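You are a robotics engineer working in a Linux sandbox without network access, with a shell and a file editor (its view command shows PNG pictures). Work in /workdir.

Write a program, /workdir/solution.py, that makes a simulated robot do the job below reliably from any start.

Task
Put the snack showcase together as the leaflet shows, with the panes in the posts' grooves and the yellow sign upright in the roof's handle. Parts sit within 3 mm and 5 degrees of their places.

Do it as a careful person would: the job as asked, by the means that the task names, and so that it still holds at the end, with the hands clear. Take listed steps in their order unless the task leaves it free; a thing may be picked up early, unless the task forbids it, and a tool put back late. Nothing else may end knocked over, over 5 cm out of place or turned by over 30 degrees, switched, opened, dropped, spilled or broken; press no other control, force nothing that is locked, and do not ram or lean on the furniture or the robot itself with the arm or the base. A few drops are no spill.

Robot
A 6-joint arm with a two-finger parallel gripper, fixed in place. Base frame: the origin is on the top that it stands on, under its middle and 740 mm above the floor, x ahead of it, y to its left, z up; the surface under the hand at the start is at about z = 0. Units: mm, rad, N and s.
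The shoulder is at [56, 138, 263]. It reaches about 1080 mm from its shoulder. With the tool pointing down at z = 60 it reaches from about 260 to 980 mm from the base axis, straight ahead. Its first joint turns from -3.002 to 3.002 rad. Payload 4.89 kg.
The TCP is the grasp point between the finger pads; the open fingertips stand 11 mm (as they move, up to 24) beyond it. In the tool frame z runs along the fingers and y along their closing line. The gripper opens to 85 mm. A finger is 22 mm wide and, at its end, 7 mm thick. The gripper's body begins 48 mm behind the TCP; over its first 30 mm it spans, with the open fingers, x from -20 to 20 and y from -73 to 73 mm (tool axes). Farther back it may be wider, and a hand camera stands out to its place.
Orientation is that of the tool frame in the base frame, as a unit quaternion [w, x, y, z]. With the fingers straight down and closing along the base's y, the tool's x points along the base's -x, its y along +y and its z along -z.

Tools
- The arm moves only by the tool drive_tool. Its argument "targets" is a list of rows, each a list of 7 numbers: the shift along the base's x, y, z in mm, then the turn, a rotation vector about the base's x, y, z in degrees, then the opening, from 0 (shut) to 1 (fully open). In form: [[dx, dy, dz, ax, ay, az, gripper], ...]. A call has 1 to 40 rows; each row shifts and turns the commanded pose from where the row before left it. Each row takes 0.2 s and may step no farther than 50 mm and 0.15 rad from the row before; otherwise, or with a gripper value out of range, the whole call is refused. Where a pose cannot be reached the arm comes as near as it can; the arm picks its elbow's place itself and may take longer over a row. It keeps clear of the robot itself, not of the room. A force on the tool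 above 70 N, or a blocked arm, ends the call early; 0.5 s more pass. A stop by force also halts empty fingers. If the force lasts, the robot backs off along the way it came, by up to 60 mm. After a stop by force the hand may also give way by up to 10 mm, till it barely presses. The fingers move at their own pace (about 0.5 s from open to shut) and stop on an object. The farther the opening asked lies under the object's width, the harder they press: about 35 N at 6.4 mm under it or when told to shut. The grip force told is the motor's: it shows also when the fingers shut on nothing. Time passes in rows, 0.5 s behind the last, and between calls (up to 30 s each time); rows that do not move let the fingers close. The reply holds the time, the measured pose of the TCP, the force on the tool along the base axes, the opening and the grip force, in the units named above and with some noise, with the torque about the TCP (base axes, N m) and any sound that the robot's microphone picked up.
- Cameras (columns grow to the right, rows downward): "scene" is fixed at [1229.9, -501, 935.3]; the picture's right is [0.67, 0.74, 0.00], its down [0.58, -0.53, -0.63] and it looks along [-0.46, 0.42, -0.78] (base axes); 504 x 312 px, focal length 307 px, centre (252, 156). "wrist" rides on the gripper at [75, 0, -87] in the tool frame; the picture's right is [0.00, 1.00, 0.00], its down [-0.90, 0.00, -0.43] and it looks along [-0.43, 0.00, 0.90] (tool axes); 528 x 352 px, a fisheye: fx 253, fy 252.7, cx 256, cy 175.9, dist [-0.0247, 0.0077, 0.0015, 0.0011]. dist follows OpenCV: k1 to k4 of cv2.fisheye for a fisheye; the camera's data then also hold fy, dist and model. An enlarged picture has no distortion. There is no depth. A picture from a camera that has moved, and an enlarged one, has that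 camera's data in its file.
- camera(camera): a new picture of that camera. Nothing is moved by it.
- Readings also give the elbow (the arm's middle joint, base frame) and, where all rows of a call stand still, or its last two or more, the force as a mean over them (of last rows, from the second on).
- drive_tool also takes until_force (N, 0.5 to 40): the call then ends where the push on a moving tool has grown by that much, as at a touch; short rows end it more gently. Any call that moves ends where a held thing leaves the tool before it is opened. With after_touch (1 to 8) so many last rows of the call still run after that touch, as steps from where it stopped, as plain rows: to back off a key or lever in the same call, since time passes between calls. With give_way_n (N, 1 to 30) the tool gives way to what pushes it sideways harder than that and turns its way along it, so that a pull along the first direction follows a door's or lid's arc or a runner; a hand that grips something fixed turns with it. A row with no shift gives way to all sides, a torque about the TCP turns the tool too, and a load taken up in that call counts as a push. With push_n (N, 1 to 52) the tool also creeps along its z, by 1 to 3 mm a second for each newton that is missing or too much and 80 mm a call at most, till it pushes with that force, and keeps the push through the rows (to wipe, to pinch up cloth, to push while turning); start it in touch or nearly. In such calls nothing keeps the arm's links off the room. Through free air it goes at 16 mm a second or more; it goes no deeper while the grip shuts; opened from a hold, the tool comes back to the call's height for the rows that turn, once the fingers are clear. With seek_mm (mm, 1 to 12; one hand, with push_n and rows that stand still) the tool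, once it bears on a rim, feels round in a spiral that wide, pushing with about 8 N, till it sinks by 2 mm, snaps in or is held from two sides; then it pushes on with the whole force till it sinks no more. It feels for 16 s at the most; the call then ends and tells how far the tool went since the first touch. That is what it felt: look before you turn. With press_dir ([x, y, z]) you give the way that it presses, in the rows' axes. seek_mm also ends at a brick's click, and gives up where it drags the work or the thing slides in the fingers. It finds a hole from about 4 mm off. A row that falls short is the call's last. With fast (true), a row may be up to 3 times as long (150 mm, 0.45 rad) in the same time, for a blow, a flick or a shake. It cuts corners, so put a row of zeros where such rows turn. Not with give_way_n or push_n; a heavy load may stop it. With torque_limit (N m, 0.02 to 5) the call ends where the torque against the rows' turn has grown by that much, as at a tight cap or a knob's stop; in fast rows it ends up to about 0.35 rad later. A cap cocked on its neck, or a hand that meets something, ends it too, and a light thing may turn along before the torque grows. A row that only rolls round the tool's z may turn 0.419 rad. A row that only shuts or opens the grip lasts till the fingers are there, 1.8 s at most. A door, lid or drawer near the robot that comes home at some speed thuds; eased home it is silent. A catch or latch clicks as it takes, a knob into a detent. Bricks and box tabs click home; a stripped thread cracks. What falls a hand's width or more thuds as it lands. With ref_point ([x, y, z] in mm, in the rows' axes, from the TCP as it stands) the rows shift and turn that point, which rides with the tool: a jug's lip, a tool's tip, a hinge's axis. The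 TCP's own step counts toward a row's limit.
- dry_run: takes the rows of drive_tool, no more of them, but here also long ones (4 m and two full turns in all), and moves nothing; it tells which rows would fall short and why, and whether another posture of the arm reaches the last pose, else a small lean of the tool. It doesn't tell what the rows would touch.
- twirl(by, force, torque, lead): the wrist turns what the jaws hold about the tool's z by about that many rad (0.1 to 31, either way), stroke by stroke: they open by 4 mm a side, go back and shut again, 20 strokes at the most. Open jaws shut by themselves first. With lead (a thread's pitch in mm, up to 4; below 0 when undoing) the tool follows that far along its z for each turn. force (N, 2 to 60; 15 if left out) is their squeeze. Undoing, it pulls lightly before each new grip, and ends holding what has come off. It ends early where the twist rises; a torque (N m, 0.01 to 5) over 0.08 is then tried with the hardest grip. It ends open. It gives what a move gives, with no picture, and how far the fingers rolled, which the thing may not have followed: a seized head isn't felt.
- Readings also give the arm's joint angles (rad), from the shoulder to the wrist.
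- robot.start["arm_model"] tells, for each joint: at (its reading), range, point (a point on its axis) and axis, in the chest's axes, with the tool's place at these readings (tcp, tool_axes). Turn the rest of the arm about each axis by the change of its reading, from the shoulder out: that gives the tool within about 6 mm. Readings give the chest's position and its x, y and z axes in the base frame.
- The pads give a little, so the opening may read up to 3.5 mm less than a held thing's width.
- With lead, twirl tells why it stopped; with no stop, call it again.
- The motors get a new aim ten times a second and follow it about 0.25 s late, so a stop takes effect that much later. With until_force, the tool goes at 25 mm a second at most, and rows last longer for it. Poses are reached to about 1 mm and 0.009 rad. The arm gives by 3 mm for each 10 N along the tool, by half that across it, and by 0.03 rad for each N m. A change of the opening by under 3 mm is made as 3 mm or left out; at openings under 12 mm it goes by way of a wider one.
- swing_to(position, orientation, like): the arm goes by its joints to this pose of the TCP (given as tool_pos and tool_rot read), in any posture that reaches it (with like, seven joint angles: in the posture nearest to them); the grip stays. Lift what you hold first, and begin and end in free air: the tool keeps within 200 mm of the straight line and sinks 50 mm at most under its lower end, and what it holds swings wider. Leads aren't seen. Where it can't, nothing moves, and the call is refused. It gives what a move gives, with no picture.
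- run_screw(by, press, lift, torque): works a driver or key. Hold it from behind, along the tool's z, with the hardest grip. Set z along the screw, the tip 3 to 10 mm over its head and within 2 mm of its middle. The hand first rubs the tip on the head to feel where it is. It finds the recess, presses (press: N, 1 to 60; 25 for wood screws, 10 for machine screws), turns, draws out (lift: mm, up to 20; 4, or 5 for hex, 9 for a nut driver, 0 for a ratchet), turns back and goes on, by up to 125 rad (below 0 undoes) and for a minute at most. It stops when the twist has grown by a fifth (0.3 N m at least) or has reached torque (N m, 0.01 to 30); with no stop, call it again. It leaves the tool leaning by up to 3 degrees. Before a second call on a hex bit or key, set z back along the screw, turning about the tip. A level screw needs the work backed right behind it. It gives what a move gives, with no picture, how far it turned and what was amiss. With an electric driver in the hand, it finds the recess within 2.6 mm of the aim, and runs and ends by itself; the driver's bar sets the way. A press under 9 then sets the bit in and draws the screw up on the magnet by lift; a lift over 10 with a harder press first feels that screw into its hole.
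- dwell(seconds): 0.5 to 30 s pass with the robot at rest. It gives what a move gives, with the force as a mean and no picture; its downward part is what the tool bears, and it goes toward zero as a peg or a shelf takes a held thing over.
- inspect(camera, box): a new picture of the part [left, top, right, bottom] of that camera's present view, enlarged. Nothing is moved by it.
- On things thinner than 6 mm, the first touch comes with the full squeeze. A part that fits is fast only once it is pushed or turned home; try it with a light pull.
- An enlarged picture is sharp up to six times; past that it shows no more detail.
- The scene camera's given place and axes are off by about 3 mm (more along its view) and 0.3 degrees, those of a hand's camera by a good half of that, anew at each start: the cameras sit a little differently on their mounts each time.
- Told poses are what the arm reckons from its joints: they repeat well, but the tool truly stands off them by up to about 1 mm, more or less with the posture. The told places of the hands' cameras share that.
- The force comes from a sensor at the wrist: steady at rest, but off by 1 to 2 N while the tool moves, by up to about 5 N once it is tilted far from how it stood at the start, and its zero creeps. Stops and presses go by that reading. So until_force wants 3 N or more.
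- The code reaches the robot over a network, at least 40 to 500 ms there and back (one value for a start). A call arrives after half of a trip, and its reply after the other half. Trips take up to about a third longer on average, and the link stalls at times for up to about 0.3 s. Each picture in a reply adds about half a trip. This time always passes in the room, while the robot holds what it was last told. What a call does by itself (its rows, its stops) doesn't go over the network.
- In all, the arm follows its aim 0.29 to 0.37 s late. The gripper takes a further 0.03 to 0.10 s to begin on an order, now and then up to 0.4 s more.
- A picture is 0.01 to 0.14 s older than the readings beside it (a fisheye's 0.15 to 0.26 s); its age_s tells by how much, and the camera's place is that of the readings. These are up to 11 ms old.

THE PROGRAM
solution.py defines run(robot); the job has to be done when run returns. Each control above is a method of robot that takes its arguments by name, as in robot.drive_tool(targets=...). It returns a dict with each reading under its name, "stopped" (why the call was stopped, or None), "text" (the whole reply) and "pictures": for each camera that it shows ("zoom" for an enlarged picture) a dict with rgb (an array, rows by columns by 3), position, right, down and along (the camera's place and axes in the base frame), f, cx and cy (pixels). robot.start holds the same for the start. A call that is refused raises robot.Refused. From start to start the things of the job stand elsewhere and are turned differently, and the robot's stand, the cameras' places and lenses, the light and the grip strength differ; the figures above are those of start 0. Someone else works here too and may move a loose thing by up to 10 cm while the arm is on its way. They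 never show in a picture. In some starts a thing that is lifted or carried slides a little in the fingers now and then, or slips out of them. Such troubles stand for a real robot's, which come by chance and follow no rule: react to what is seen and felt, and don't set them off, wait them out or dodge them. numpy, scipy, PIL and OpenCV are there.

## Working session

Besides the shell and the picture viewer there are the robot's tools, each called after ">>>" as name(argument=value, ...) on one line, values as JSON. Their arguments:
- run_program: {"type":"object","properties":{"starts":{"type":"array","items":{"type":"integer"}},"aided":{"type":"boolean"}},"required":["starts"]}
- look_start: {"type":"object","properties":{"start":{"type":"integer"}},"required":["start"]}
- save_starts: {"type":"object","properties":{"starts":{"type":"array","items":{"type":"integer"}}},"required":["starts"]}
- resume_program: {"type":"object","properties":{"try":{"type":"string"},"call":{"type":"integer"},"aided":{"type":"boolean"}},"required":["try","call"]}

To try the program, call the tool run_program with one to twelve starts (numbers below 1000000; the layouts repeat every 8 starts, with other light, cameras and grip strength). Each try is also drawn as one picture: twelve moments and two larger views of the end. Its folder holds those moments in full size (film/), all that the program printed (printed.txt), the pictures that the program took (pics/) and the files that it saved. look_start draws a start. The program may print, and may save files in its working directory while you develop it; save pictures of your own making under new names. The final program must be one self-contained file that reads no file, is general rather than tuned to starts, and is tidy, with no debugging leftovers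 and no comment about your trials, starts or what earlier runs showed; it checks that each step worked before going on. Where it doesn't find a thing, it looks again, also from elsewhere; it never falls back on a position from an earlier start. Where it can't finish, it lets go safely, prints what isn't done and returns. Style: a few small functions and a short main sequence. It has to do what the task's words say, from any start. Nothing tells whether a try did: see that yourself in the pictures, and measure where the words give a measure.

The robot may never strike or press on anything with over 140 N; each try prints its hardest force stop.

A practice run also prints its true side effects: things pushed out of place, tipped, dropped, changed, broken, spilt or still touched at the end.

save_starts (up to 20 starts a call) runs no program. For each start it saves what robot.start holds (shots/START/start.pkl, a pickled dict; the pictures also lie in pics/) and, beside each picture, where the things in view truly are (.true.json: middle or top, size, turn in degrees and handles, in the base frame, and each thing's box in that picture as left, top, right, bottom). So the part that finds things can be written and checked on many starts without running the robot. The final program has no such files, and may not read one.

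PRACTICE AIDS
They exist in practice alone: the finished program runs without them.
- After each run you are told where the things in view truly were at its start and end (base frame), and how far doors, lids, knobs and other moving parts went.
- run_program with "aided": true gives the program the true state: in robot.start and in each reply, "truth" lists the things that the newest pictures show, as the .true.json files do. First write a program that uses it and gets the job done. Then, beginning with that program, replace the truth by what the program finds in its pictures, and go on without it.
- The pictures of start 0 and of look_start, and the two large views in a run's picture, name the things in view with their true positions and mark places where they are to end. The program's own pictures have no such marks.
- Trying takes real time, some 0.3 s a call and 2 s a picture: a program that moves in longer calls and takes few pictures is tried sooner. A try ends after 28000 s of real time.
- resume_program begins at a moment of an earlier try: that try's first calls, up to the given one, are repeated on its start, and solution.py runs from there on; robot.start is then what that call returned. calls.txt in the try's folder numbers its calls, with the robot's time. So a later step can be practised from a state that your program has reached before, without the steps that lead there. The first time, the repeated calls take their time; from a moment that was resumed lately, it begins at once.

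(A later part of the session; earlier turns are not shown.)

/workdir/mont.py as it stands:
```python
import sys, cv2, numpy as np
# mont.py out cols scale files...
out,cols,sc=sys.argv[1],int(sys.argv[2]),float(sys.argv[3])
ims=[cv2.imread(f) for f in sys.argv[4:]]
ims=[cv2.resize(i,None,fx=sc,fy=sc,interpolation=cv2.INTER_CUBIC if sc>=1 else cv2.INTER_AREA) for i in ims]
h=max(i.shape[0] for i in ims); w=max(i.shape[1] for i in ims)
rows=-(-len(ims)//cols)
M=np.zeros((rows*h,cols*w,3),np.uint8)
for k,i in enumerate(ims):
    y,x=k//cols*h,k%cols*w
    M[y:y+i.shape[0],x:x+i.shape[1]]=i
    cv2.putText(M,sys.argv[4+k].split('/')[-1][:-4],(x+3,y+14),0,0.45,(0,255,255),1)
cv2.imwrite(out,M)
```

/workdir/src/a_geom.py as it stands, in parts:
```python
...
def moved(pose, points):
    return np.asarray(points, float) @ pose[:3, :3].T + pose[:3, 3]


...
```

>>> run_program(starts=[20,21,22,23,24,25,26,27,28,29,30,31])

```text
start 20: the program ran to its end; ended at 348 s after 152 calls; force stops 0; side effects: none; picture: runs/017_start20/film.png
truly, at the start (base frame, mm): showcase base middle [592.0, -176.0, 29.0], turned -9.0 degrees; water pan middle [298.0, -34.0, 14.0], turned -6.0 degrees; snack tray middle [816.0, -262.0, 10.0], turned -5.0 degrees; snack tray middle [915.0, -306.0, 10.0], turned 1.0 degrees; snack tray middle [1040.0, -283.0, 10.0], turned 22.0 degrees; corner post middle [576.0, 28.0, 84.0], turned -3.0 degrees; corner post middle [636.0, 25.0, 84.0], turned -3.0 degrees; corner post middle [696.0, 21.0, 84.0], turned -3.0 degrees; corner post middle [756.0, 18.0, 84.0], turned -3.0 degrees; short pane middle [917.0, -45.0, 70.0], turned -19.0 degrees; short pane middle [927.0, -14.0, 70.0], turned -19.0 degrees; long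 pane middle [938.0, 18.0, 70.0], turned -19.0 degrees; long pane middle [948.0, 49.0, 70.0], turned -19.0 degrees; showcase roof middle [254.0, -238.0, 20.0], turned 6.0 degrees; snack sign middle [906.0, -78.0, 36.0], turned -19.0 degrees; leaflet middle [364.0, 189.0, 133.0], turned -5.0 degrees
truly, at the end (base frame, mm): showcase base middle [592.0, -176.0, 29.0], turned -9.0 degrees; water pan middle [593.0, -176.0, 36.0], turned -9.0 degrees; snack tray middle [592.0, -177.0, 62.0], turned -9.0 degrees; snack tray middle [516.0, -165.0, 62.0], turned -9.0 degrees; snack tray middle [1040.0, -283.0, 10.0], turned 22.0 degrees; corner post middle [576.0, 28.0, 84.0], turned -3.0 degrees; corner post middle [696.0, 21.0, 84.0], turned -3.0 degrees; short pane middle [917.0, -45.0, 70.0], turned -19.0 degrees; short pane middle [927.0, -14.0, 70.0], turned -19.0 degrees; long pane middle [938.0, 18.0, 70.0], turned -19.0 degrees; long pane middle [948.0, 49.0, 70.0], turned -19.0 degrees; showcase roof middle [254.0, -238.0, 20.0], turned 6.0 degrees; snack sign middle [906.0, -78.0, 36.0], turned -19.0 degrees
tray: the arm fell short
tray: the arm fell short
tray: the arm fell short
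tray: the arm fell short
tray: the arm fell short

start 21: the program ran to its end; ended at 480 s after 288 calls; force stops 0; side effects: none; picture: runs/017_start21/film.png
truly, at the start (base frame, mm): showcase base middle [605.0, -151.0, 29.0], turned 4.0 degrees; water pan middle [283.0, -17.0, 14.0], turned 0.0 degrees; snack tray middle [822.0, -222.0, 10.0], turned -9.0 degrees; snack tray middle [926.0, -222.0, 10.0], turned 1.0 degrees; snack tray middle [1054.0, -192.0, 10.0], turned -1.0 degrees; corner post middle [450.0, 43.0, 84.0], turned -12.0 degrees; corner post middle [508.0, 30.0, 84.0], turned -12.0 degrees; corner post middle [567.0, 18.0, 84.0], turned -12.0 degrees; corner post middle [626.0, 6.0, 84.0], turned -12.0 degrees; short pane middle [937.0, -17.0, 70.0], turned 14.0 degrees; short pane middle [929.0, 15.0, 70.0], turned 14.0 degrees; long pane middle [921.0, 47.0, 70.0], turned 14.0 degrees; long pane middle [914.0, 79.0, 70.0], turned 14.0 degrees; showcase roof middle [243.0, -205.0, 20.0], turned 4.0 degrees; snack sign middle [945.0, -51.0, 36.0], turned 14.0 degrees; leaflet middle [326.0, 229.0, 133.0], turned 8.0 degrees
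truly, at the end (base frame, mm): showcase base middle [605.0, -151.0, 29.0], turned 4.0 degrees; water pan middle [606.0, -151.0, 36.0], turned 4.0 degrees; snack tray middle [606.0, -153.0, 62.0], turned 4.0 degrees; snack tray middle [527.0, -158.0, 62.0], turned 4.0 degrees; snack tray middle [685.0, -146.0, 62.0], turned 4.0 degrees; corner post middle [482.0, -240.0, 102.0], turned 4.0 degrees; corner post middle [470.0, -81.0, 102.0], turned 4.0 degrees; corner post middle [741.0, -221.0, 102.0], turned 4.0 degrees; corner post middle [729.0, -62.0, 102.0], turned 4.0 degrees; short pane middle [937.0, -17.0, 70.0], turned 14.0 degrees; short pane middle [929.0, 15.0, 70.0], turned 14.0 degrees; long pane middle [921.0, 47.0, 70.0], turned 14.0 degrees; long pane middle [914.0, 79.0, 70.0], turned 14.0 degrees; showcase roof middle [243.0, -205.0, 20.0], turned 4.0 degrees; snack sign middle [945.0, -51.0, 36.0], turned 14.0 degrees; pane stand middle [930.0, 13.0, 13.0], turned 14.0 degrees
post: it does not go home
short pane: it slipped out of the fingers

start 22: the program ran to its end; ended at 327 s after 149 calls; force stops 0; side effects: none; picture: runs/017_start22/film.png
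truly, at the start (base frame, mm): showcase base middle [604.0, -165.0, 29.0], turned 4.0 degrees; water pan middle [295.0, -12.0, 14.0], turned 19.0 degrees; snack tray middle [819.0, -289.0, 10.0], turned 6.0 degrees; snack tray middle [927.0, -295.0, 10.0], turned -6.0 degrees; snack tray middle [1055.0, -252.0, 10.0], turned -13.0 degrees; corner post middle [446.0, -16.0, 84.0], turned 7.0 degrees; corner post middle [506.0, -9.0, 84.0], turned 7.0 degrees; corner post middle [565.0, -2.0, 84.0], turned 7.0 degrees; corner post middle [625.0, 5.0, 84.0], turned 7.0 degrees; short pane middle [860.0, -37.0, 70.0], turned -25.0 degrees; short pane middle [874.0, -7.0, 70.0], turned -25.0 degrees; long pane middle [888.0, 23.0, 70.0], turned -25.0 degrees; long pane middle [901.0, 53.0, 70.0], turned -25.0 degrees; showcase roof middle [283.0, -220.0, 20.0], turned 0.0 degrees; snack sign middle [846.0, -69.0, 36.0], turned -25.0 degrees
truly, at the end (base frame, mm): showcase base middle [605.0, -165.0, 29.0], turned 4.0 degrees; water pan middle [605.0, -165.0, 36.0], turned 4.0 degrees; snack tray middle [606.0, -165.0, 62.0], turned 4.0 degrees; snack tray middle [528.0, -172.0, 62.0], turned 5.0 degrees; snack tray middle [1055.0, -252.0, 10.0], turned -13.0 degrees; corner post middle [446.0, -16.0, 84.0], turned 7.0 degrees; corner post middle [506.0, -9.0, 84.0], turned 7.0 degrees; corner post middle [565.0, -2.0, 84.0], turned 7.0 degrees; corner post middle [625.0, 5.0, 84.0], turned 7.0 degrees; short pane middle [860.0, -37.0, 70.0], turned -25.0 degrees; short pane middle [874.0, -7.0, 70.0], turned -25.0 degrees; long pane middle [888.0, 23.0, 70.0], turned -25.0 degrees; long pane middle [901.0, 53.0, 70.0], turned -25.0 degrees; showcase roof middle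 [283.0, -220.0, 20.0], turned 0.0 degrees; snack sign middle [846.0, -69.0, 36.0], turned -25.0 degrees
tray: the arm fell short
tray: the arm fell short
tray: the arm fell short
tray: the arm fell short
tray: the arm fell short

start 23: the program ran to its end; ended at 131 s after 71 calls; force stops 0; side effects: none; picture: runs/017_start23/film.png
truly, at the start (base frame, mm): showcase base middle [596.0, -165.0, 29.0], turned -9.0 degrees; water pan middle [247.0, -17.0, 14.0], turned -21.0 degrees; snack tray middle [822.0, -174.0, 10.0], turned -2.0 degrees; snack tray middle [920.0, -222.0, 10.0], turned 6.0 degrees; snack tray middle [1079.0, -201.0, 10.0], turned 12.0 degrees; corner post middle [522.0, 20.0, 84.0], turned 8.0 degrees; corner post middle [582.0, 28.0, 84.0], turned 8.0 degrees; corner post middle [641.0, 36.0, 84.0], turned 8.0 degrees; corner post middle [701.0, 45.0, 84.0], turned 8.0 degrees; short pane middle [913.0, 29.0, 70.0], turned 35.0 degrees; short pane middle [894.0, 56.0, 70.0], turned 35.0 degrees; long pane middle [875.0, 83.0, 70.0], turned 35.0 degrees; long pane middle [856.0, 110.0, 70.0], turned 35.0 degrees; showcase roof middle [266.0, -212.0, 20.0], turned 1.0 degrees; snack sign middle [933.0, 0.0, 36.0], turned 35.0 degrees; post block middle [611.0, 32.0, 12.0], turned 8.0 degrees
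truly, at the end (base frame, mm): showcase base middle [596.0, -165.0, 29.0], turned -9.0 degrees; water pan middle [594.0, -165.0, 36.0], turned -9.0 degrees; snack tray middle [824.0, -188.0, 10.0], turned 6.0 degrees; snack tray middle [920.0, -222.0, 10.0], turned 6.0 degrees; snack tray middle [1079.0, -201.0, 10.0], turned 12.0 degrees; corner post middle [522.0, 20.0, 84.0], turned 8.0 degrees; corner post middle [582.0, 28.0, 84.0], turned 8.0 degrees; corner post middle [641.0, 36.0, 84.0], turned 8.0 degrees; corner post middle [701.0, 45.0, 84.0], turned 8.0 degrees; short pane middle [913.0, 29.0, 70.0], turned 35.0 degrees; short pane middle [894.0, 56.0, 70.0], turned 35.0 degrees; long pane middle [875.0, 83.0, 70.0], turned 35.0 degrees; long pane middle [856.0, 110.0, 70.0], turned 35.0 degrees; showcase roof middle [266.0, -212.0, 20.0], turned 1.0 degrees; snack sign middle [933.0, 0.0, 36.0], turned 35.0 degrees; pane stand middle [895.0, 54.0, 13.0], turned 35.0 degrees
tray: it slipped out of the fingers

start 24: the program ran to its end; ended at 677 s after 394 calls; force stops 0; side effects: none; picture: runs/017_start24/film.png
truly, at the start (base frame, mm): showcase base middle [602.0, -119.0, 29.0], turned -2.0 degrees; water pan middle [397.0, 60.0, 14.0], turned 1.0 degrees; snack tray middle [831.0, -202.0, 10.0], turned 0.0 degrees; snack tray middle [925.0, -163.0, 10.0], turned 3.0 degrees; snack tray middle [1075.0, -170.0, 10.0], turned -12.0 degrees; corner post middle [606.0, 34.0, 84.0], turned -1.0 degrees; corner post middle [666.0, 33.0, 84.0], turned -1.0 degrees; corner post middle [726.0, 31.0, 84.0], turned -1.0 degrees; corner post middle [786.0, 30.0, 84.0], turned -1.0 degrees; short pane middle [939.0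, 37.0, 70.0], turned -26.0 degrees; short pane middle [953.0, 67.0, 70.0], turned -26.0 degrees; long pane middle [968.0, 96.0, 70.0], turned -26.0 degrees; long pane middle [982.0, 126.0, 70.0], turned -26.0 degrees; showcase roof middle [271.0, -141.0, 20.0], turned -6.0 degrees; snack sign middle [923.0, 6.0, 36.0], turned -26.0 degrees
truly, at the end (base frame, mm): showcase base middle [602.0, -119.0, 29.0], turned -2.0 degrees; snack tray middle [681.0, -123.0, 62.0], turned -2.0 degrees; corner post middle [469.0, -195.0, 102.0], turned -2.0 degrees; corner post middle [729.0, -204.0, 102.0], turned -2.0 degrees; corner post middle [735.0, -45.0, 102.0], turned -2.0 degrees; short pane middle [732.0, -124.0, 116.0], turned 88.0 degrees; long pane middle [600.0, -200.0, 116.0], turned -2.0 degrees; showcase roof middle [601.0, -119.0, 192.0], turned -2.0 degrees; snack sign middle [602.0, -119.0, 228.0], turned -2.0 degrees; post block middle [696.0, 34.0, 12.0], turned -2.0 degrees

start 25: the program ran to its end; ended at 673 s after 428 calls; force stops 0; side effects: none; picture: runs/017_start25/film.png
truly, at the start (base frame, mm): showcase base middle [599.0, -116.0, 29.0], turned 2.0 degrees; water pan middle [268.0, -2.0, 14.0], turned 15.0 degrees; snack tray middle [811.0, -232.0, 10.0], turned 6.0 degrees; snack tray middle [917.0, -243.0, 10.0], turned -5.0 degrees; snack tray middle [1079.0, -191.0, 10.0], turned 19.0 degrees; corner post middle [475.0, 49.0, 84.0], turned 1.0 degrees; corner post middle [535.0, 50.0, 84.0], turned 1.0 degrees; corner post middle [595.0, 51.0, 84.0], turned 1.0 degrees; corner post middle [655.0, 53.0, 84.0], turned 1.0 degrees; short pane middle [890.0, -72.0, 70.0], turned -3.0 degrees; short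 pane middle [892.0, -39.0, 70.0], turned -3.0 degrees; long pane middle [894.0, -6.0, 70.0], turned -3.0 degrees; long pane middle [896.0, 27.0, 70.0], turned -3.0 degrees; showcase roof middle [261.0, -189.0, 20.0], turned 2.0 degrees; snack sign middle [888.0, -107.0, 36.0], turned -3.0 degrees; post block middle [565.0, 51.0, 12.0], turned 1.0 degrees
truly, at the end (base frame, mm): showcase base middle [599.0, -116.0, 29.0], turned 2.0 degrees; snack tray middle [598.0, -116.0, 62.0], turned 1.0 degrees; snack tray middle [521.0, -118.0, 62.0], turned 2.0 degrees; snack tray middle [678.0, -114.0, 62.0], turned 1.0 degrees; corner post middle [472.0, -199.0, 102.0], turned 2.0 degrees; corner post middle [731.0, -192.0, 102.0], turned 2.0 degrees; corner post middle [727.0, -32.0, 102.0], turned 2.0 degrees; short pane middle [729.0, -111.0, 116.0], turned 91.0 degrees; long pane middle [598.0, -35.0, 116.0], turned 2.0 degrees; long pane middle [601.0, -195.0, 116.0], turned 2.0 degrees; showcase roof middle [598.0, -115.0, 192.0], turned 2.0 degrees; snack sign middle [601.0, -115.0, 228.0], turned 2.0 degrees

start 26: the program ran to its end; ended at 143 s after 72 calls; force stops 0; side effects: none; picture: runs/017_start26/film.png
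truly, at the start (base frame, mm): showcase base middle [600.0, -129.0, 29.0], turned 9.0 degrees; water pan middle [262.0, -13.0, 14.0], turned 1.0 degrees; snack tray middle [827.0, -242.0, 10.0], turned 0.0 degrees; snack tray middle [932.0, -235.0, 10.0], turned 1.0 degrees; snack tray middle [1067.0, -223.0, 10.0], turned -11.0 degrees; corner post middle [541.0, 53.0, 84.0], turned -4.0 degrees; corner post middle [601.0, 49.0, 84.0], turned -4.0 degrees; corner post middle [661.0, 46.0, 84.0], turned -4.0 degrees; corner post middle [721.0, 42.0, 84.0], turned -4.0 degrees; short pane middle [958.0, -54.0, 70.0], turned -9.0 degrees; short pane middle [963.0, -22.0, 70.0], turned -9.0 degrees; long pane middle [968.0, 11.0, 70.0], turned -9.0 degrees; long pane middle [973.0, 44.0, 70.0], turned -9.0 degrees; showcase roof middle [271.0, -183.0, 20.0], turned 2.0 degrees; snack sign middle [953.0, -89.0, 36.0], turned -9.0 degrees
truly, at the end (base frame, mm): showcase base middle [600.0, -129.0, 29.0], turned 9.0 degrees; water pan middle [600.0, -129.0, 36.0], turned 9.0 degrees; snack tray middle [822.0, -276.0, 10.0], turned 5.0 degrees; snack tray middle [932.0, -235.0, 10.0], turned 1.0 degrees; snack tray middle [1067.0, -223.0, 10.0], turned -11.0 degrees; corner post middle [541.0, 53.0, 84.0], turned -4.0 degrees; corner post middle [601.0, 49.0, 84.0], turned -4.0 degrees; corner post middle [661.0, 46.0, 84.0], turned -4.0 degrees; corner post middle [721.0, 42.0, 84.0], turned -4.0 degrees; short pane middle [958.0, -54.0, 70.0], turned -9.0 degrees; short pane middle [963.0, -22.0, 70.0], turned -9.0 degrees; long pane middle [968.0, 11.0, 70.0], turned -9.0 degrees; long pane middle [973.0, 44.0, 70.0], turned -9.0 degrees; showcase roof middle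 [271.0, -183.0, 20.0], turned 2.0 degrees; snack sign middle [953.0, -89.0, 36.0], turned -9.0 degrees; pane stand middle [963.0, -23.0, 13.0], turned -9.0 degrees
tray: it slipped out of the fingers

start 27: the program ran to its end; ended at 590 s after 370 calls; force stops 0; side effects: none; picture: runs/017_start27/film.png
truly, at the start (base frame, mm): showcase base middle [613.0, -68.0, 29.0], turned 0.0 degrees; water pan middle [319.0, 50.0, 14.0], turned 6.0 degrees; snack tray middle [816.0, -170.0, 10.0], turned 1.0 degrees; snack tray middle [916.0, -184.0, 10.0], turned -4.0 degrees; snack tray middle [1031.0, -201.0, 10.0], turned -8.0 degrees; corner post middle [578.0, 91.0, 84.0], turned 1.0 degrees; corner post middle [638.0, 93.0, 84.0], turned 1.0 degrees; corner post middle [698.0, 94.0, 84.0], turned 1.0 degrees; corner post middle [758.0, 95.0, 84.0], turned 1.0 degrees; short pane middle [943.0, 21.0, 70.0], turned -31.0 degrees; short pane middle [959.0, 49.0, 70.0], turned -31.0 degrees; long pane middle [976.0, 78.0, 70.0], turned -31.0 degrees; long pane middle [993.0, 106.0, 70.0], turned -31.0 degrees; showcase roof middle [254.0, -162.0, 20.0], turned 0.0 degrees; snack sign middle [925.0, -9.0, 36.0], turned -31.0 degrees; leaflet middle [242.0, 261.0, 133.0], turned 9.0 degrees
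truly, at the end (base frame, mm): showcase base middle [613.0, -68.0, 29.0], turned 0.0 degrees; snack tray middle [613.0, -68.0, 62.0], turned -1.0 degrees; snack tray middle [535.0, -68.0, 65.0], turned -1.0 degrees; snack tray middle [691.0, -69.0, 62.0], turned 0.0 degrees; corner post middle [482.0, -147.0, 102.0], turned -1.0 degrees; corner post middle [483.0, 13.0, 102.0], turned 0.0 degrees; corner post middle [742.0, -148.0, 102.0], turned 0.0 degrees; corner post middle [743.0, 11.0, 102.0], turned 0.0 degrees; short pane middle [483.0, -67.0, 116.0], turned 90.0 degrees; short pane middle [966.0, 61.0, 69.0], turned -30.0 degrees; long pane middle [979.0, 83.0, 69.0], turned -30.0 degrees; long pane middle [996.0, 112.0, 69.0], turned -30.0 degrees; showcase roof middle [254.0, -162.0, 20.0], turned 0.0 degrees; snack sign middle [931.0, 2.0, 36.0], turned -30.0 degrees; pane stand middle [964.0, 58.0, 13.0], turned -30.0 degrees; post block middle [668.0, 93.0, 12.0], turned 1.0 degrees
tray: it is no longer where it was
short pane: the fingers met something
short pane: the fingers met something
short pane: the fingers shut on nothing
short pane: the fingers met something
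short pane: the fingers shut on nothing

start 28: the program crashed; ended at 63 s after 38 calls; force stops 0; side effects: pressed on yard walls with the arm or base; picture: runs/017_start28/film.png
truly, at the start (base frame, mm): showcase base middle [592.0, -177.0, 29.0], turned -9.0 degrees; water pan middle [298.0, -34.0, 14.0], turned -6.0 degrees; snack tray middle [816.0, -262.0, 10.0], turned -5.0 degrees; snack tray middle [915.0, -306.0, 10.0], turned 1.0 degrees; snack tray middle [1040.0, -283.0, 10.0], turned 22.0 degrees; corner post middle [576.0, 28.0, 84.0], turned -3.0 degrees; corner post middle [636.0, 25.0, 84.0], turned -3.0 degrees; corner post middle [696.0, 21.0, 84.0], turned -3.0 degrees; corner post middle [756.0, 18.0, 84.0], turned -3.0 degrees; short pane middle [917.0, -45.0, 70.0], turned -19.0 degrees; short pane middle [927.0, -14.0, 70.0], turned -19.0 degrees; long pane middle [938.0, 17.0, 70.0], turned -19.0 degrees; long pane middle [948.0, 49.0, 70.0], turned -19.0 degrees; showcase roof middle [254.0, -238.0, 20.0], turned 6.0 degrees; snack sign middle [906.0, -78.0, 36.0], turned -19.0 degrees; leaflet middle [364.0, 189.0, 133.0], turned -5.0 degrees
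truly, at the end (base frame, mm): showcase base middle [592.0, -177.0, 29.0], turned -9.0 degrees; water pan middle [297.0, -34.0, 14.0], turned -6.0 degrees; snack tray middle [816.0, -262.0, 10.0], turned -5.0 degrees; snack tray middle [915.0, -306.0, 10.0], turned 1.0 degrees; snack tray middle [1040.0, -283.0, 10.0], turned 22.0 degrees; corner post middle [576.0, 28.0, 84.0], turned -3.0 degrees; corner post middle [636.0, 25.0, 84.0], turned -3.0 degrees; corner post middle [696.0, 21.0, 84.0], turned -3.0 degrees; corner post middle [756.0, 18.0, 84.0], turned -3.0 degrees; short pane middle [917.0, -45.0, 70.0], turned -19.0 degrees; short pane middle [927.0, -14.0, 70.0], turned -19.0 degrees; long pane middle [938.0, 17.0, 70.0], turned -19.0 degrees; long pane middle [948.0, 49.0, 70.0], turned -19.0 degrees; showcase roof middle [254.0, -238.0, 20.0], turned 6.0 degrees; snack sign middle [906.0, -78.0, 36.0], turned -19.0 degrees; leaflet middle [364.0, 189.0, 133.0], turned -5.0 degrees
water pan: it slipped out of the fingers
Traceback (most recent call last):
  File "solution.py", line 806, in install
    lower(site, place, seek=attempt > 0 and part not in (SHORT_PANE, LONG_PANE))
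    ~~~~~^^^^^^^^^^^^^^^^^^^^^^^^^^^^^^^^^^^^^^^^^^^^^^^^^^^^^^^^^^^^^^^^^^^^^^^
  File "solution.py", line 752, in lower
    travel(arm, raised(target @ inv(arm.hold), part.sinks + 22))
    ~~~~~~^^^^^^^^^^^^^^^^^^^^^^^^^^^^^^^^^^^^^^^^^^^^^^^^^^^^^^
  File "solution.py", line 473, in travel
    arm.go(*way, step=35 if arm.held else 45, rest=2)
    ~~~~~~^^^^^^^^^^^^^^^^^^^^^^^^^^^^^^^^^^^^^^^^^^^
  File "solution.py", line 399, in go
    if not self.send(self.rows_to(way, step) + [[0] * 6] * rest):
           ~~~~~~~~~^^^^^^^^^^^^^^^^^^^^^^^^^^^^^^^^^^^^^^^^^^^^
  File "solution.py", line 374, in send
    raise Trouble("it slipped out of the fingers")
<run_path>.Trouble: it slipped out of the fingers

During handling of the above exception, another exception occurred:

Traceback (most recent call last):
  File "solution.py", line 836, in run
    if not install(site, part, place):
           ~~~~~~~^^^^^^^^^^^^^^^^^^^
  File "solution.py", line 817, in install
    if debug_trouble(site, part, trouble):
       ~~~~~~~~~~~~~^^^^^^^^^^^^^^^^^^^^^
  File "solution.py", line 856, in debug_trouble
    arm.go(in_reach(frame(*here[:2, 3], 350, rz=yaw_of(here)) @ hand()), rest=2); arm.look()
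    ~~~~~~^^^^^^^^^^^^^^^^^^^^^^^^^^^^^^^^^^^^^^^^^^^^^^^^^^^^^^^^^^^^^^^^^^^^^^
  File "solution.py", line 400, in go
    raise Trouble(f"the arm was stopped ({self.stopped})")
<run_path>.Trouble: the arm was stopped (stopped in row 5: the arm was blocked (upper arm on something outside); the commanded pose is now the measured one)

start 29: the program ran to its end; ended at 137 s after 78 calls; force stops 0; side effects: none; picture: runs/017_start29/film.png
truly, at the start (base frame, mm): showcase base middle [605.0, -151.0, 29.0], turned 4.0 degrees; water pan middle [283.0, -17.0, 14.0], turned 0.0 degrees; snack tray middle [822.0, -222.0, 10.0], turned -9.0 degrees; snack tray middle [926.0, -222.0, 10.0], turned 1.0 degrees; snack tray middle [1054.0, -192.0, 10.0], turned -1.0 degrees; corner post middle [450.0, 43.0, 84.0], turned -12.0 degrees; corner post middle [508.0, 30.0, 84.0], turned -12.0 degrees; corner post middle [567.0, 18.0, 84.0], turned -12.0 degrees; corner post middle [626.0, 6.0, 84.0], turned -12.0 degrees; short pane middle [937.0, -17.0, 70.0], turned 14.0 degrees; short pane middle [929.0, 15.0, 70.0], turned 14.0 degrees; long pane middle [921.0, 47.0, 70.0], turned 14.0 degrees; long pane middle [914.0, 79.0, 70.0], turned 14.0 degrees; showcase roof middle [243.0, -205.0, 20.0], turned 4.0 degrees; snack sign middle [945.0, -51.0, 36.0], turned 14.0 degrees
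truly, at the end (base frame, mm): showcase base middle [605.0, -151.0, 29.0], turned 4.0 degrees; water pan middle [606.0, -151.0, 36.0], turned 4.0 degrees; snack tray middle [604.0, -123.0, 61.0], turned 4.0 degrees; snack tray middle [926.0, -222.0, 10.0], turned 1.0 degrees; snack tray middle [1054.0, -192.0, 10.0], turned -1.0 degrees; corner post middle [450.0, 43.0, 84.0], turned -12.0 degrees; corner post middle [508.0, 30.0, 84.0], turned -12.0 degrees; corner post middle [567.0, 18.0, 84.0], turned -12.0 degrees; corner post middle [626.0, 6.0, 84.0], turned -12.0 degrees; short pane middle [937.0, -17.0, 70.0], turned 14.0 degrees; short pane middle [929.0, 15.0, 70.0], turned 14.0 degrees; long pane middle [921.0, 47.0, 70.0], turned 14.0 degrees; long pane middle [914.0, 79.0, 70.0], turned 14.0 degrees; showcase roof middle [243.0, -205.0, 20.0], turned 4.0 degrees; snack sign middle [945.0, -51.0, 36.0], turned 14.0 degrees; pane stand middle [930.0, 13.0, 13.0], turned 14.0 degrees
tray: it slipped out of the fingers

start 30: the program ran to its end; ended at 154 s after 94 calls; force stops 0; side effects: none; picture: runs/017_start30/film.png
truly, at the start (base frame, mm): showcase base middle [604.0, -165.0, 29.0], turned 4.0 degrees; water pan middle [295.0, -12.0, 14.0], turned 19.0 degrees; snack tray middle [819.0, -289.0, 10.0], turned 6.0 degrees; snack tray middle [927.0, -295.0, 10.0], turned -6.0 degrees; snack tray middle [1055.0, -252.0, 10.0], turned -13.0 degrees; corner post middle [446.0, -16.0, 84.0], turned 7.0 degrees; corner post middle [506.0, -9.0, 84.0], turned 7.0 degrees; corner post middle [565.0, -2.0, 84.0], turned 7.0 degrees; corner post middle [625.0, 5.0, 84.0], turned 7.0 degrees; short pane middle [860.0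, -37.0, 70.0], turned -25.0 degrees; short pane middle [874.0, -7.0, 70.0], turned -25.0 degrees; long pane middle [888.0, 23.0, 70.0], turned -25.0 degrees; long pane middle [901.0, 53.0, 70.0], turned -25.0 degrees; showcase roof middle [283.0, -220.0, 20.0], turned 0.0 degrees; snack sign middle [846.0, -69.0, 36.0], turned -25.0 degrees; post block middle [535.0, -5.0, 12.0], turned 7.0 degrees
truly, at the end (base frame, mm): showcase base middle [604.0, -165.0, 29.0], turned 4.0 degrees; water pan middle [604.0, -164.0, 36.0], turned 4.0 degrees; snack tray middle [605.0, -165.0, 62.0], turned 4.0 degrees; snack tray middle [927.0, -296.0, 10.0], turned -6.0 degrees; snack tray middle [1055.0, -252.0, 10.0], turned -13.0 degrees; corner post middle [446.0, -16.0, 84.0], turned 7.0 degrees; corner post middle [506.0, -9.0, 84.0], turned 7.0 degrees; corner post middle [565.0, -2.0, 84.0], turned 7.0 degrees; corner post middle [625.0, 5.0, 84.0], turned 7.0 degrees; short pane middle [860.0, -37.0, 70.0], turned -25.0 degrees; short pane middle [874.0, -7.0, 70.0], turned -25.0 degrees; long pane middle [888.0, 23.0, 70.0], turned -25.0 degrees; long pane middle [901.0, 53.0, 70.0], turned -25.0 degrees; showcase roof middle [283.0, -220.0, 20.0], turned 0.0 degrees; snack sign middle [846.0, -69.0, 36.0], turned -25.0 degrees; pane stand middle [873.0, -9.0, 13.0], turned -25.0 degrees
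tray: it slipped out of the fingers

start 31: the program ran to its end; ended at 69 s after 44 calls; force stops 0; side effects: none; picture: runs/017_start31/film.png
truly, at the start (base frame, mm): showcase base middle [596.0, -165.0, 29.0], turned -9.0 degrees; water pan middle [247.0, -17.0, 14.0], turned -21.0 degrees; snack tray middle [822.0, -174.0, 10.0], turned -2.0 degrees; snack tray middle [920.0, -222.0, 10.0], turned 6.0 degrees; snack tray middle [1079.0, -201.0, 10.0], turned 12.0 degrees; corner post middle [522.0, 20.0, 84.0], turned 8.0 degrees; corner post middle [582.0, 28.0, 84.0], turned 8.0 degrees; corner post middle [641.0, 36.0, 84.0], turned 8.0 degrees; corner post middle [701.0, 45.0, 84.0], turned 8.0 degrees; short pane middle [913.0, 29.0, 70.0], turned 35.0 degrees; short pane middle [894.0, 56.0, 70.0], turned 35.0 degrees; long pane middle [875.0, 83.0, 70.0], turned 35.0 degrees; long pane middle [856.0, 110.0, 70.0], turned 35.0 degrees; showcase roof middle [266.0, -212.0, 20.0], turned 1.0 degrees; snack sign middle [933.0, 0.0, 36.0], turned 35.0 degrees
truly, at the end (base frame, mm): showcase base middle [596.0, -165.0, 29.0], turned -9.0 degrees; water pan middle [311.0, -41.0, 14.0], turned -2.0 degrees; snack tray middle [822.0, -174.0, 10.0], turned -2.0 degrees; snack tray middle [920.0, -222.0, 10.0], turned 6.0 degrees; snack tray middle [1079.0, -201.0, 10.0], turned 12.0 degrees; corner post middle [522.0, 20.0, 84.0], turned 8.0 degrees; corner post middle [582.0, 28.0, 84.0], turned 8.0 degrees; corner post middle [641.0, 36.0, 84.0], turned 8.0 degrees; corner post middle [701.0, 45.0, 84.0], turned 8.0 degrees; short pane middle [913.0, 29.0, 70.0], turned 35.0 degrees; short pane middle [894.0, 56.0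, 70.0], turned 35.0 degrees; long pane middle [875.0, 83.0, 70.0], turned 35.0 degrees; long pane middle [856.0, 110.0, 70.0], turned 35.0 degrees; showcase roof middle [266.0, -212.0, 20.0], turned 1.0 degrees; snack sign middle [933.0, 0.0, 36.0], turned 35.0 degrees; pane stand middle [895.0, 54.0, 13.0], turned 35.0 degrees
water pan: it slipped out of the fingers
```

```bash
cd /workdir
for s in 20 21 22 23 26 28 29 30 31; do echo "== $s"; grep -E '!!|   at|reply|short \[' runs/017_start$s/log.txt | cut -c1-520; done
```

```text
== 20
[99:210]    short [1000.8 -254.9  240.2] [1022.34 -279.69   62.46]
[100:211]    short [1002.9 -254.2  230.3] [1022.34 -279.69   62.46]
[100:211] !! tray: the arm fell short
[100:211]    at [1002.9 -254.2  230.3] gap 0.0 F [-1.5 -0.6  1.2] None
[121:303]    reply: t: 303.1 | tool_pos: [923.3, -405.1, 77.5] | tool_rot: [0.526, 0.773, -0.292, 0.202] | ft_force: [-0.3, -1.2, 1.1] | moment: [0.11, 0.03, 0.13] | finger_gap: 0.0 | gripper_force: 23.3 | joint angles: [-0.358, 1.682, 0.0, 0.192, 2.611, 2.627, 3.065] | elbow: [458.0, -141.1, 216.0] | joints allow a turn about the tool's z of: [0.0, -6.109] | the forearm leant on something, up to 74 N | chest position: [-0.1, -0.1, 262.9] | chest axes: [[1.0, 0.0, 0.0], [0.0, 1.0, 0.0], [0.0, 0.0, 1.0]] | hardest p
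[122:305]    short [ 910.3 -396.   126.9] [ 931.3 -405.1  127.5]
[125:310]    short [ 925.1 -402.6  206.1] [ 860. -100.  400.]
[126:312]    short [ 924.4 -401.5  207. ] [ 860. -100.  400.]
[126:312] !! tray: the arm fell short
[126:312]    at [ 924.4 -401.5  207. ] gap 85.2 F [-0.4 -2.   0.9] None
[132:320]    short [ 923.1 -401.7  257.7] [ 860. -100.  400.]
[133:322]    short [ 922.6 -401.1  258.2] [ 860. -100.  400.]
[133:322] !! tray: the arm fell short
[133:322]    at [ 922.6 -401.1  258.2] gap 84.8 F [-0.9 -1.7  1. ] None
[139:330]    short [ 921.9 -400.5  308.9] [ 860. -100.  400.]
[140:331]    short [ 921.8 -400.6  308.8] [ 860. -100.  400.]
[140:331] !! tray: the arm fell short
[140:331]    at [ 921.8 -400.6  308.8] gap 85.2 F [-0.7 -1.6  0.3] None
[146:340]    short [ 920.9 -399.3  359.2] [ 860. -100.  400.]
[147:341]    short [ 919.6 -399.2  359.1] [ 860. -100.  400.]
[147:341] !! tray: the arm fell short
[147:341]    at [ 919.6 -399.2  359.1] gap 85.2 F [-0.2 -1.1  1.1] None
== 21
[74:131]    short [ 904.  -280.1   63.2] [ 926.47 -286.06   63.5 ]
[86:152]    short [ 507.8 -213.2  125.3] [ 532.39 -220.76  125.4 ]
[187:325] !! post: it does not go home
[187:325]    at [ 740.7 -221.   193.8] gap 20.0 F [-0.8 -0.2  1.2] stopped in row 7: the force on the tool changed by as much as was asked; the commanded pose now lies on the row's line, as far along as the tool got
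[274:463]    reply: t: 463.4 | tool_pos: [937.4, -19.4, 273.8] | tool_rot: [0.174, -0.117, 0.978, 0.02] | ft_force: [-0.6, -0.6, -1.4] | moment: [0.07, -0.13, 0.03] | finger_gap: 0.0 | gripper_force: 17.5 | joint angles: [-0.216, 0.812, 0.0, 0.979, 2.11, 1.421, -0.431] | elbow: [363.1, -60.2, 555.2] | joints allow a turn about the tool's z of: [3.491, -2.618] | chest position: [-0.1, 0.1, 263.1] | chest axes: [[1.0, 0.0, 0.0], [0.0, 1.0, 0.0], [0.0, 0.0, 1.0]] | stopped in row 5: the held thing left the tool; the c
[274:463] !! short pane: it slipped out of the fingers
[274:463]    at [937.4 -19.4 273.8] gap 0.0 F [-0.6 -0.6 -1.4] stopped in row 5: the held thing left the tool; the commanded pose is now the measured one
== 22
[101:205]    short [1017.4 -225.3  239.2] [1039.44 -246.13   62.46]
[102:206]    short [1019.8 -225.2  228.8] [1039.44 -246.13   62.46]
[102:206] !! tray: the arm fell short
[102:206]    at [1019.8 -225.2  228.8] gap 0.0 F [-1.3  2.5  1.2] None
[119:285]    reply: t: 284.7 | tool_pos: [890.4, -334.9, 58.7] | tool_rot: [0.429, 0.835, -0.248, 0.24] | ft_force: [-2.2, 3.6, 1.9] | moment: [-0.04, -0.17, 0.16] | finger_gap: 0.0 | gripper_force: 17.4 | joint angles: [-0.337, 1.312, 0.0, 0.963, 2.997, 2.384, 3.06] | elbow: [450.0, -129.0, 371.0] | joints allow a turn about the tool's z of: [0.0, -6.109] | the forearm leant on something, up to 58 N | chest position: [-0.2, -0.1, 263.2] | chest axes: [[1.0, 0.0, 0.0003], [0.0, 1.0, -0.0001], [-0.0003, 0.0001, 1.0]
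[122:290]    short [ 898.  -334.9  210. ] [ 860. -100.  400.]
[123:292]    short [ 898.1 -335.   210.7] [ 860. -100.  400.]
[123:292] !! tray: the arm fell short
[123:292]    at [ 898.1 -335.   210.7] gap 85.2 F [-1.9  3.2  2.1] None
[129:300]    short [ 897.2 -335.   261.4] [ 860. -100.  400.]
[130:301]    short [ 896.6 -334.4  261.2] [ 860. -100.  400.]
[130:301] !! tray: the arm fell short
[130:301]    at [ 896.6 -334.4  261.2] gap 85.2 F [-2.1  3.2  1.8] None
[136:309]    short [ 896.2 -335.3  312.5] [ 860. -100.  400.]
[137:311]    short [ 895.5 -334.6  312.3] [ 860. -100.  400.]
[137:311] !! tray: the arm fell short
[137:311]    at [ 895.5 -334.6  312.3] gap 85.2 F [-2.1  3.   1.8] None
[143:319]    short [ 895.4 -334.6  362.7] [ 860. -100.  400.]
[144:320]    short [ 894.6 -334.   362.7] [ 860. -100.  400.]
[144:320] !! tray: the arm fell short
[144:320]    at [ 894.6 -334.   362.7] gap 85.2 F [-2.1  3.4  1.8] None
== 23
[57:112]    reply: t: 111.7 | tool_pos: [819.2, -237.9, 166.9] | tool_rot: [0.001, 0.021, 1.0, 0.003] | ft_force: [-0.3, 0.5, 0.5] | moment: [-0.06, -0.04, -0.02] | finger_gap: 0.0 | gripper_force: 18.4 | joint angles: [-0.475, 0.841, 0.0, 1.087, 1.929, 1.566, -0.433] | elbow: [345.1, -139.1, 546.1] | joints allow a turn about the tool's z of: [3.491, -2.618] | chest position: [-0.1, -0.1, 262.9] | chest axes: [[1.0, 0.0, 0.0], [0.0, 1.0, 0.0], [0.0, 0.0, 1.0]] | stopped in row 4: the held thing left the tool; the 
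[57:112] !! tray: it slipped out of the fingers
[57:112]    at [ 819.2 -237.9  166.9] gap 0.0 F [-0.3  0.5  0.5] stopped in row 4: the held thing left the tool; the commanded pose is now the measured one
== 26
[58:121]    reply: t: 121.4 | tool_pos: [826.0, -304.5, 182.5] | tool_rot: [0.004, 0.001, 1.0, 0.003] | ft_force: [0.0, 0.3, -0.4] | moment: [-0.04, 0.03, -0.01] | finger_gap: 0.0 | gripper_force: 25.3 | joint angles: [-0.545, 0.904, 0.0, 0.93, 1.836, 1.564, -0.543] | elbow: [349.0, -167.0, 526.0] | joints allow a turn about the tool's z of: [3.491, -2.443] | chest position: [0.1, 0.1, 263.2] | chest axes: [[1.0, 0.0, 0.0], [0.0, 1.0, 0.0], [0.0, 0.0, 1.0]] | stopped in row 5: the held thing left the tool; the comm
[58:121] !! tray: it slipped out of the fingers
[58:121]    at [ 826.  -304.5  182.5] gap 0.0 F [ 0.   0.3 -0.4] stopped in row 5: the held thing left the tool; the commanded pose is now the measured one
== 28
[31:56]    reply: t: 56.4 | tool_pos: [303.8, -34.8, 175.0] | tool_rot: [-0.171, 0.059, 0.983, 0.008] | ft_force: [0.8, -0.9, -0.8] | moment: [0.14, 0.15, -0.06] | finger_gap: 0.0 | gripper_force: 18.9 | joint angles: [-0.553, -0.25, 0.0, 2.484, 1.922, 1.717, -0.412] | elbow: [-25.8, 61.0, 675.1] | joints allow a turn about the tool's z of: [3.316, -2.618] | chest position: [-0.1, -0.1, 263.1] | chest axes: [[1.0, 0.0, 0.0], [0.0, 1.0, 0.0], [0.0, 0.0, 1.0]] | stopped in row 5: the held thing left the tool; the com
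[31:56] !! water pan: it slipped out of the fingers
[31:56]    at [303.8 -34.8 175. ] gap 0.0 F [ 0.8 -0.9 -0.8] stopped in row 5: the held thing left the tool; the commanded pose is now the measured one
[38:63]    reply: t: 62.9 | tool_pos: [303.9, -34.2, 250.5] | tool_rot: [-0.095, 0.056, 0.994, 0.005] | ft_force: [1.9, -0.4, -2.6] | moment: [-0.01, 0.27, 0.03] | finger_gap: 85.2 | gripper_force: 0.0 | joint angles: [-0.613, -0.517, 0.0, 2.419, 1.735, 1.662, -0.49] | elbow: [-107.9, 127.2, 632.9] | joints allow a turn about the tool's z of: [3.491, -2.443] | the upper arm leant on something, up to 153 N | chest position: [-0.1, -0.0, 263.1] | chest axes: [[1.0, 0.0, -0.0001], [0.0, 1.0, 0.0001], [0.0001, -0.0001,
== 29
[64:120]    reply: t: 120.1 | tool_pos: [609.7, -215.1, 90.1] | tool_rot: [0.007, -0.037, 0.999, 0.009] | ft_force: [0.2, -0.7, 0.7] | moment: [0.08, -0.01, -0.01] | finger_gap: 0.0 | gripper_force: 33.3 | joint angles: [-0.611, 0.536, 0.0, 1.892, 2.428, 1.55, -0.684] | elbow: [242.0, -118.9, 628.0] | joints allow a turn about the tool's z of: [3.665, -2.269] | chest position: [0.0, 0.2, 263.1] | chest axes: [[1.0, 0.0, 0.0], [0.0, 1.0, 0.0], [0.0, 0.0, 1.0]] | stopped in row 9: the held thing left the tool; the co
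[64:120] !! tray: it slipped out of the fingers
[64:120]    at [ 609.7 -215.1   90.1] gap 0.0 F [ 0.2 -0.7  0.7] stopped in row 9: the held thing left the tool; the commanded pose is now the measured one
== 30
[80:137]    reply: t: 137.0 | tool_pos: [919.4, -358.3, 63.2] | tool_rot: [0.172, 0.052, 0.984, -0.008] | ft_force: [0.0, -1.6, -0.2] | moment: [0.24, -0.01, 0.03] | finger_gap: 0.0 | gripper_force: 30.7 | joint angles: [-0.581, 1.175, 0.0, 0.833, 2.316, 1.414, -0.45] | elbow: [392.1, -208.9, 427.1] | joints allow a turn about the tool's z of: [3.491, -2.618] | chest position: [0.0, 0.1, 263.1] | chest axes: [[1.0, 0.0, 0.0], [0.0, 1.0, 0.0], [0.0, 0.0, 1.0]] | stopped in row 3: the held thing left the tool; the co
[80:137] !! tray: it slipped out of the fingers
[80:137]    at [ 919.4 -358.3   63.2] gap 0.0 F [ 0.  -1.6 -0.2] stopped in row 3: the held thing left the tool; the commanded pose is now the measured one
== 31
[30:56]    reply: t: 56.4 | tool_pos: [371.3, -64.1, 247.5] | tool_rot: [-0.178, 0.024, 0.984, 0.002] | ft_force: [0.1, -0.3, 0.3] | moment: [0.03, 0.01, 0.0] | finger_gap: 0.0 | gripper_force: 25.2 | joint angles: [-0.508, -0.155, 0.0, 2.196, 1.719, 1.731, -0.433] | elbow: [6.0, 38.1, 682.9] | joints allow a turn about the tool's z of: [3.491, -2.618] | chest position: [0.1, -0.0, 263.3] | chest axes: [[1.0, 0.0, 0.0], [0.0, 1.0, 0.0], [0.0, 0.0, 1.0]] | heard: thud | stopped in row 8: the held thing left the tool
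[30:56] !! water pan: it slipped out of the fingers
[30:56]    at [371.3 -64.1 247.5] gap 0.0 F [ 0.1 -0.3  0.3] stopped in row 8: the held thing left the tool; the commanded pose is now the measured one
```

```bash
cd /workdir && for s in 21 23 26 28 29 30 31; do echo "== $s"; n=$(grep -m1 'slipped' runs/017_start$s/log.txt | sed 's/\[\([0-9]*\):.*/\1/'); awk -v n=$n '$1>=n-6 && $1<=n' runs/017_start$s/calls.txt | tr '\n' ';'; echo; grep -E 'grab' runs/017_start$s/log.txt | tail -1; done; grep -vE 'fit[0-9]' runs/017_start29/log.txt | tail -8 | cut -c1-200; for s in 2{0..9} 30 31; do echo "== $s"; grep -E 'hold|lower.*(pane|sign)' runs/017_start$s/log.txt | cut -c1-75; done
```

```text
== 21
268 453.9 s drive_tool;269 455.4 s drive_tool;270 456.8 s drive_tool;271 459.0 s drive_tool;272 460.4 s drive_tool;273 461.8 s drive_tool;274 463.4 s drive_tool;
[272:460] grab short pane 4.1 [-1.  -0.4  0.1]
== 23
51 101.6 s drive_tool;52 103.2 s drive_tool;53 104.7 s drive_tool;54 107.1 s drive_tool;55 108.6 s drive_tool;56 110.2 s drive_tool;57 111.7 s drive_tool;
[55:109] grab tray 2.8 [0.4 0.7 0.8]
== 26
52 110.1 s drive_tool;53 111.8 s drive_tool;54 113.5 s drive_tool;55 115.9 s drive_tool;56 117.6 s drive_tool;57 119.5 s drive_tool;58 121.4 s drive_tool;
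[56:118] grab tray 2.8 [0.  0.2 0. ]
== 28
25 47.1 s drive_tool;26 48.5 s drive_tool;27 49.8 s drive_tool;28 52.0 s drive_tool;29 53.6 s drive_tool;30 55.0 s drive_tool;31 56.4 s drive_tool;
[29:54] grab water pan 2.8 [-0.1 -1.6  0.5]
== 29
58 110.1 s drive_tool;59 111.5 s drive_tool;60 113.0 s drive_tool;61 114.4 s drive_tool;62 115.9 s drive_tool;63 117.4 s drive_tool;64 120.1 s drive_tool;
[53:101] grab tray 2.7 [ 0.3 -0.4  0.7]
== 30
74 127.7 s drive_tool;75 129.1 s drive_tool;76 130.5 s drive_tool;77 131.9 s drive_tool;78 134.1 s drive_tool;79 135.5 s drive_tool;80 137.0 s drive_tool;
[79:136] grab tray 2.9 [ 0.3 -1.   0.3]
== 31
24 44.3 s inspect;25 45.8 s drive_tool;26 47.1 s drive_tool;27 48.5 s drive_tool;28 50.0 s drive_tool;29 54.4 s drive_tool;30 56.4 s drive_tool;
[28:50] grab water pan 2.7 [ 0.6 -0.4  0.7]
[34:70] lower water pan True [ 0.34 -0.17 -0.73 -0.05  0.14 -0.15] [0.  0.  0.1] [ 0.12 -0.08  0.03]
[39:77] placed water pan [ 2.27  0.02  1.19 -0.13  0.55 -0.13] 1.0
[53:101] grab tray 2.7 [ 0.3 -0.4  0.7]
[56:107] base [ 0.34 -0.27  0.54 -0.   -0.   -0.02] 1.0
[57:107] hold tray [-0.34 -0.15  7.4   0.79  0.21 -0.22] 0.91 [-0.2 -0.2 -0.5] [-0.01 -0.02  0.  ]
[64:120]    reply: t: 120.1 | tool_pos: [609.7, -215.1, 90.1] | tool_rot: [0.007, -0.037, 0.999, 0.009] | ft_force: [0.2, -0.7, 0.7] | moment: [0.08, -0.01, -0.01] | finger_gap: 0.0 | gripper_force: 3
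[64:120] !! tray: it slipped out of the fingers
[64:120]    at [ 609.7 -215.1   90.1] gap 0.0 F [ 0.2 -0.7  0.7] stopped in row 9: the held thing left the tool; the commanded pose is now the measured one
== 20
[34:74] hold water pan [-0.41  0.01  0.75  0.11 -0.    0.23] 0.98 [ 0.4 -0.
[61:127] hold tray [-0.81  0.08  0.28  0.24  0.16 -0.02] 0.95 [-0.9 -0.2 -0
[83:172] hold tray [-0.3   0.04  2.42 -0.45  5.1  -0.04] 0.71 [-0.7  0.1  0
== 21
[33:61] hold water pan [-0.14 -0.03  0.61  0.14 -0.02  0.08] 1.0 [ 0.4  0.2
[56:100] hold tray [-0.68  0.13  0.21  0.22  0.11 -0.11] 0.88 [-0.2 -0.1 -0
[89:154] hold tray [-1.2  -0.04 -0.37  0.26  0.29 -0.23] 0.92 [-0.5 -0.4 -0
[130:238] hold tray [-1.41 -0.02  1.04  0.23  0.21 -0.23] 0.8 [-0.7 -0.2 -0
[156:278] hold post [-0.16  0.05 -1.33  0.11 -0.43  0.03] 1.0 [-0.6 -0.7 -0
[180:314] hold post [ 2.09 -0.39  7.08 -0.23 -2.79 -0.22] 0.62 [-0.3 -0.1 -
[193:329] hold post [ 1.21  0.3   8.34  0.15 -2.28  0.05] 0.62 [-0.6 -0.2 -
[221:384] hold post [-0.13 -0.06 -1.29 -0.19 -0.39 -0.08] 0.95 [-0.1  0.1 -
[246:421] hold post [-0.08 -0.03  0.26 -0.14 -0.32  0.06] 1.0 [-0.4 -0.6 -0
== 22
[32:67] hold water pan [ 0.73 -0.03  0.84  0.3  -0.06 -0.03] 0.96 [ 0.7 -0.
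[53:108] hold tray [ 0.46 -0.13 -0.64  0.49  0.36 -0.18] 0.93 [ 0.3 -0.2 -0
[84:166] hold tray [-1.12  0.03  0.89  0.08 -0.07 -0.5 ] 0.78 [-0.9  1.2  0
== 23
[31:65] hold water pan [-1.61 -0.05  0.84  0.19  0.36 -0.24] 1.0 [ 1.1  0.8
== 24
[31:60] hold water pan [-1.06 -0.06  0.25  0.16  0.04  0.01] 1.0 [ 0.   0.1
[58:105] hold tray [ 0.51 -0.17 -0.46  0.61 -0.08  0.06] 0.97 [ 0.1  0.  -1
[84:149] hold tray [-0.11 -0.17  0.25  0.03  0.15 -0.16] 0.96 [ 0.2  0.  -1
[120:226] hold tray [ 0.57 -0.27  0.47 -0.12  4.73  0.07] 0.7 [ 0.7  1.3 -1
[143:262] hold post [-0.14 -0.   -1.11 -0.02 -0.36  0.03] 1.0 [ 0.5  0.5 -1
[169:300] hold post [-0.31  0.09 -1.46  0.27 -0.41  0.04] 0.99 [ 0.4  1.3 -
[197:341] hold post [-0.08 -0.05 -1.42 -0.19 -0.38  0.18] 0.99 [ 0.8  0.7 -
[222:378] hold post [-0.34 -0.07 -1.32 -0.2  -0.45  0.12] 0.99 [ 0.6  1.1 -
[260:445] lower short pane True [-0.35 -0.37 -0.3   0.02  0.06  0.13] [1.3 
[289:497] lower short pane True [ 0.05 -0.56  0.1   0.19 -0.05  0.16] [ 0.6
[315:545] lower long pane True [ 0.31  0.34 -0.5  -0.02 -0.36 -0.26] [ 0.3 
[337:585] lower long pane True [ 1.05 -0.24  7.1  -0.17  0.15 -0.17] [ 0.5 
[357:618] hold roof [ 0.14  0.04 -0.41 -0.05  0.    0.04] 0.93 [-0.6  1.3 -
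[388:668] lower sign True [ 0.42 -0.14  0.1  -0.05 -0.02 -0.15] [ 0.1  1.  
== 25
[36:61] hold water pan [-1.05 -0.02 -0.    0.12  0.01  0.17] 1.0 [ 0.1 -1.3
[64:104] hold tray [-1.51  0.08 -0.13 -0.01  0.14 -0.05] 0.99 [ 0.  -0.2 -1
[93:149] hold tray [-1.52  0.04 -0.29 -0.02  0.27 -0.1 ] 0.99 [ 0.  -0.4 -1
[134:231] hold tray [ 0.53 -0.23 -0.62  0.15  4.17  0.05] 0.68 [ 0.8  0.1 -
[166:276] hold post [-0.57 -0.03 -1.59 -0.13 -0.21 -0.04] 0.99 [ 0.3 -0.6 -
[193:313] hold post [-0.71  0.12 -1.36  0.34 -0.3   0.04] 1.0 [ 0.1 -0.5 -0
[223:353] hold post [-0.13 -0.   -1.67 -0.09 -0.36  0.06] 0.95 [ 0.1 -0.5 -
[253:393] hold post [-0.86 -0.03 -1.26 -0.26 -0.28  0.12] 1.0 [ 0.  -0.6 -0
[286:447] lower short pane True [-0.1  -0.36  0.    0.01 -0.03 -0.2 ] [-0.2
[314:496] lower short pane True [ 0.49 -0.47  0.3   0.03 -0.01 -0.28] [-0.4
[342:542] lower long pane True [ 0.3   0.05 -0.3  -0.03 -0.1  -0.01] [-0.4 
[368:584] lower long pane True [-0.23  0.32 -0.2  -0.06 -0.22  0.1 ] [ 0.1 
[390:619] hold roof [-0.28  0.19  6.3  -0.16  1.39  0.19] 0.93 [-0.5 -1.3 -
[422:664] lower sign True [ 0.36 -0.27 -0.3  -0.08 -0.11  0.21] [ 0.7  0.2 
== 26
[36:77] hold water pan [-0.29 -0.07  0.62  0.07  0.01  0.13] 1.0 [ 0.5  0. 
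== 27
[36:67] hold water pan [ 0.8  -0.13  1.55  0.13 -0.07 -0.09] 0.96 [ 0.6 -0.
[62:110] hold tray [ 0.76  0.08  8.    0.69 -1.   -0.43] 0.92 [ 0.9 -0.4 -0
[102:174] hold tray [-0.18 -0.01  0.55  0.01  0.04 -0.26] 0.98 [ 0.5 -0.8 -
[141:255] hold tray [ 0.99 -0.22 -1.18  0.41  3.61 -0.15] 0.77 [ 0.8 -0.6 -
[170:299] hold post [-0.11  0.01 -0.99  0.1  -0.39 -0.06] 0.96 [ 0.2 -0.1 -
[193:333] hold post [ 0.03 -0.05  1.6   0.01 -0.32 -0.02] 1.0 [ 0.4 -0.2 -0
[219:371] hold post [-0.09  0.07 -1.27  0.26 -0.53  0.17] 0.94 [ 0.5  0.2 -
[246:412] hold post [ 0.06 -0.06  0.13  0.03 -0.07  0.06] 1.0 [ 0.9 -0.5 -0
[273:463] lower short pane True [ 0.18 -0.08 -0.1  -0.24  0.03  0.12] [ 0.5
== 28
== 29
[31:63] hold water pan [ 0.03 -0.08  0.8   0.08 -0.11  0.04] 1.0 [ 0.4 -0.5
[57:107] hold tray [-0.34 -0.15  7.4   0.79  0.21 -0.22] 0.91 [-0.2 -0.2 -0
== 30
[31:57] hold water pan [ 0.9  -0.03  1.3   0.22 -0.06 -0.01] 0.96 [-0.2  0.
[57:99] hold tray [-0.73 -0.01  5.31  0.62  0.24 -0.21] 0.93 [ 0.2 -0.7 -0.
== 31
```

```bash
cd /workdir && ls runs/017_start28/pics | tail -12; python3 mont.py tmp/m.png 2 1.6 runs/017_start28/pics/000_scene.png $(ls runs/017_start28/pics/*scene.png | tail -1) $(ls runs/017_start29/pics/*scene.png | tail -1) $(ls runs/017_start29/pics/*wrist.png | tail -4 | head -1)
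```

```text
026_zoom.json
026_zoom.png
030_zoom.json
030_zoom.png
040_wrist.json
040_wrist.png
041_scene.json
041_scene.png
043_scene.json
043_scene.png
045_wrist.json
045_wrist.png
```

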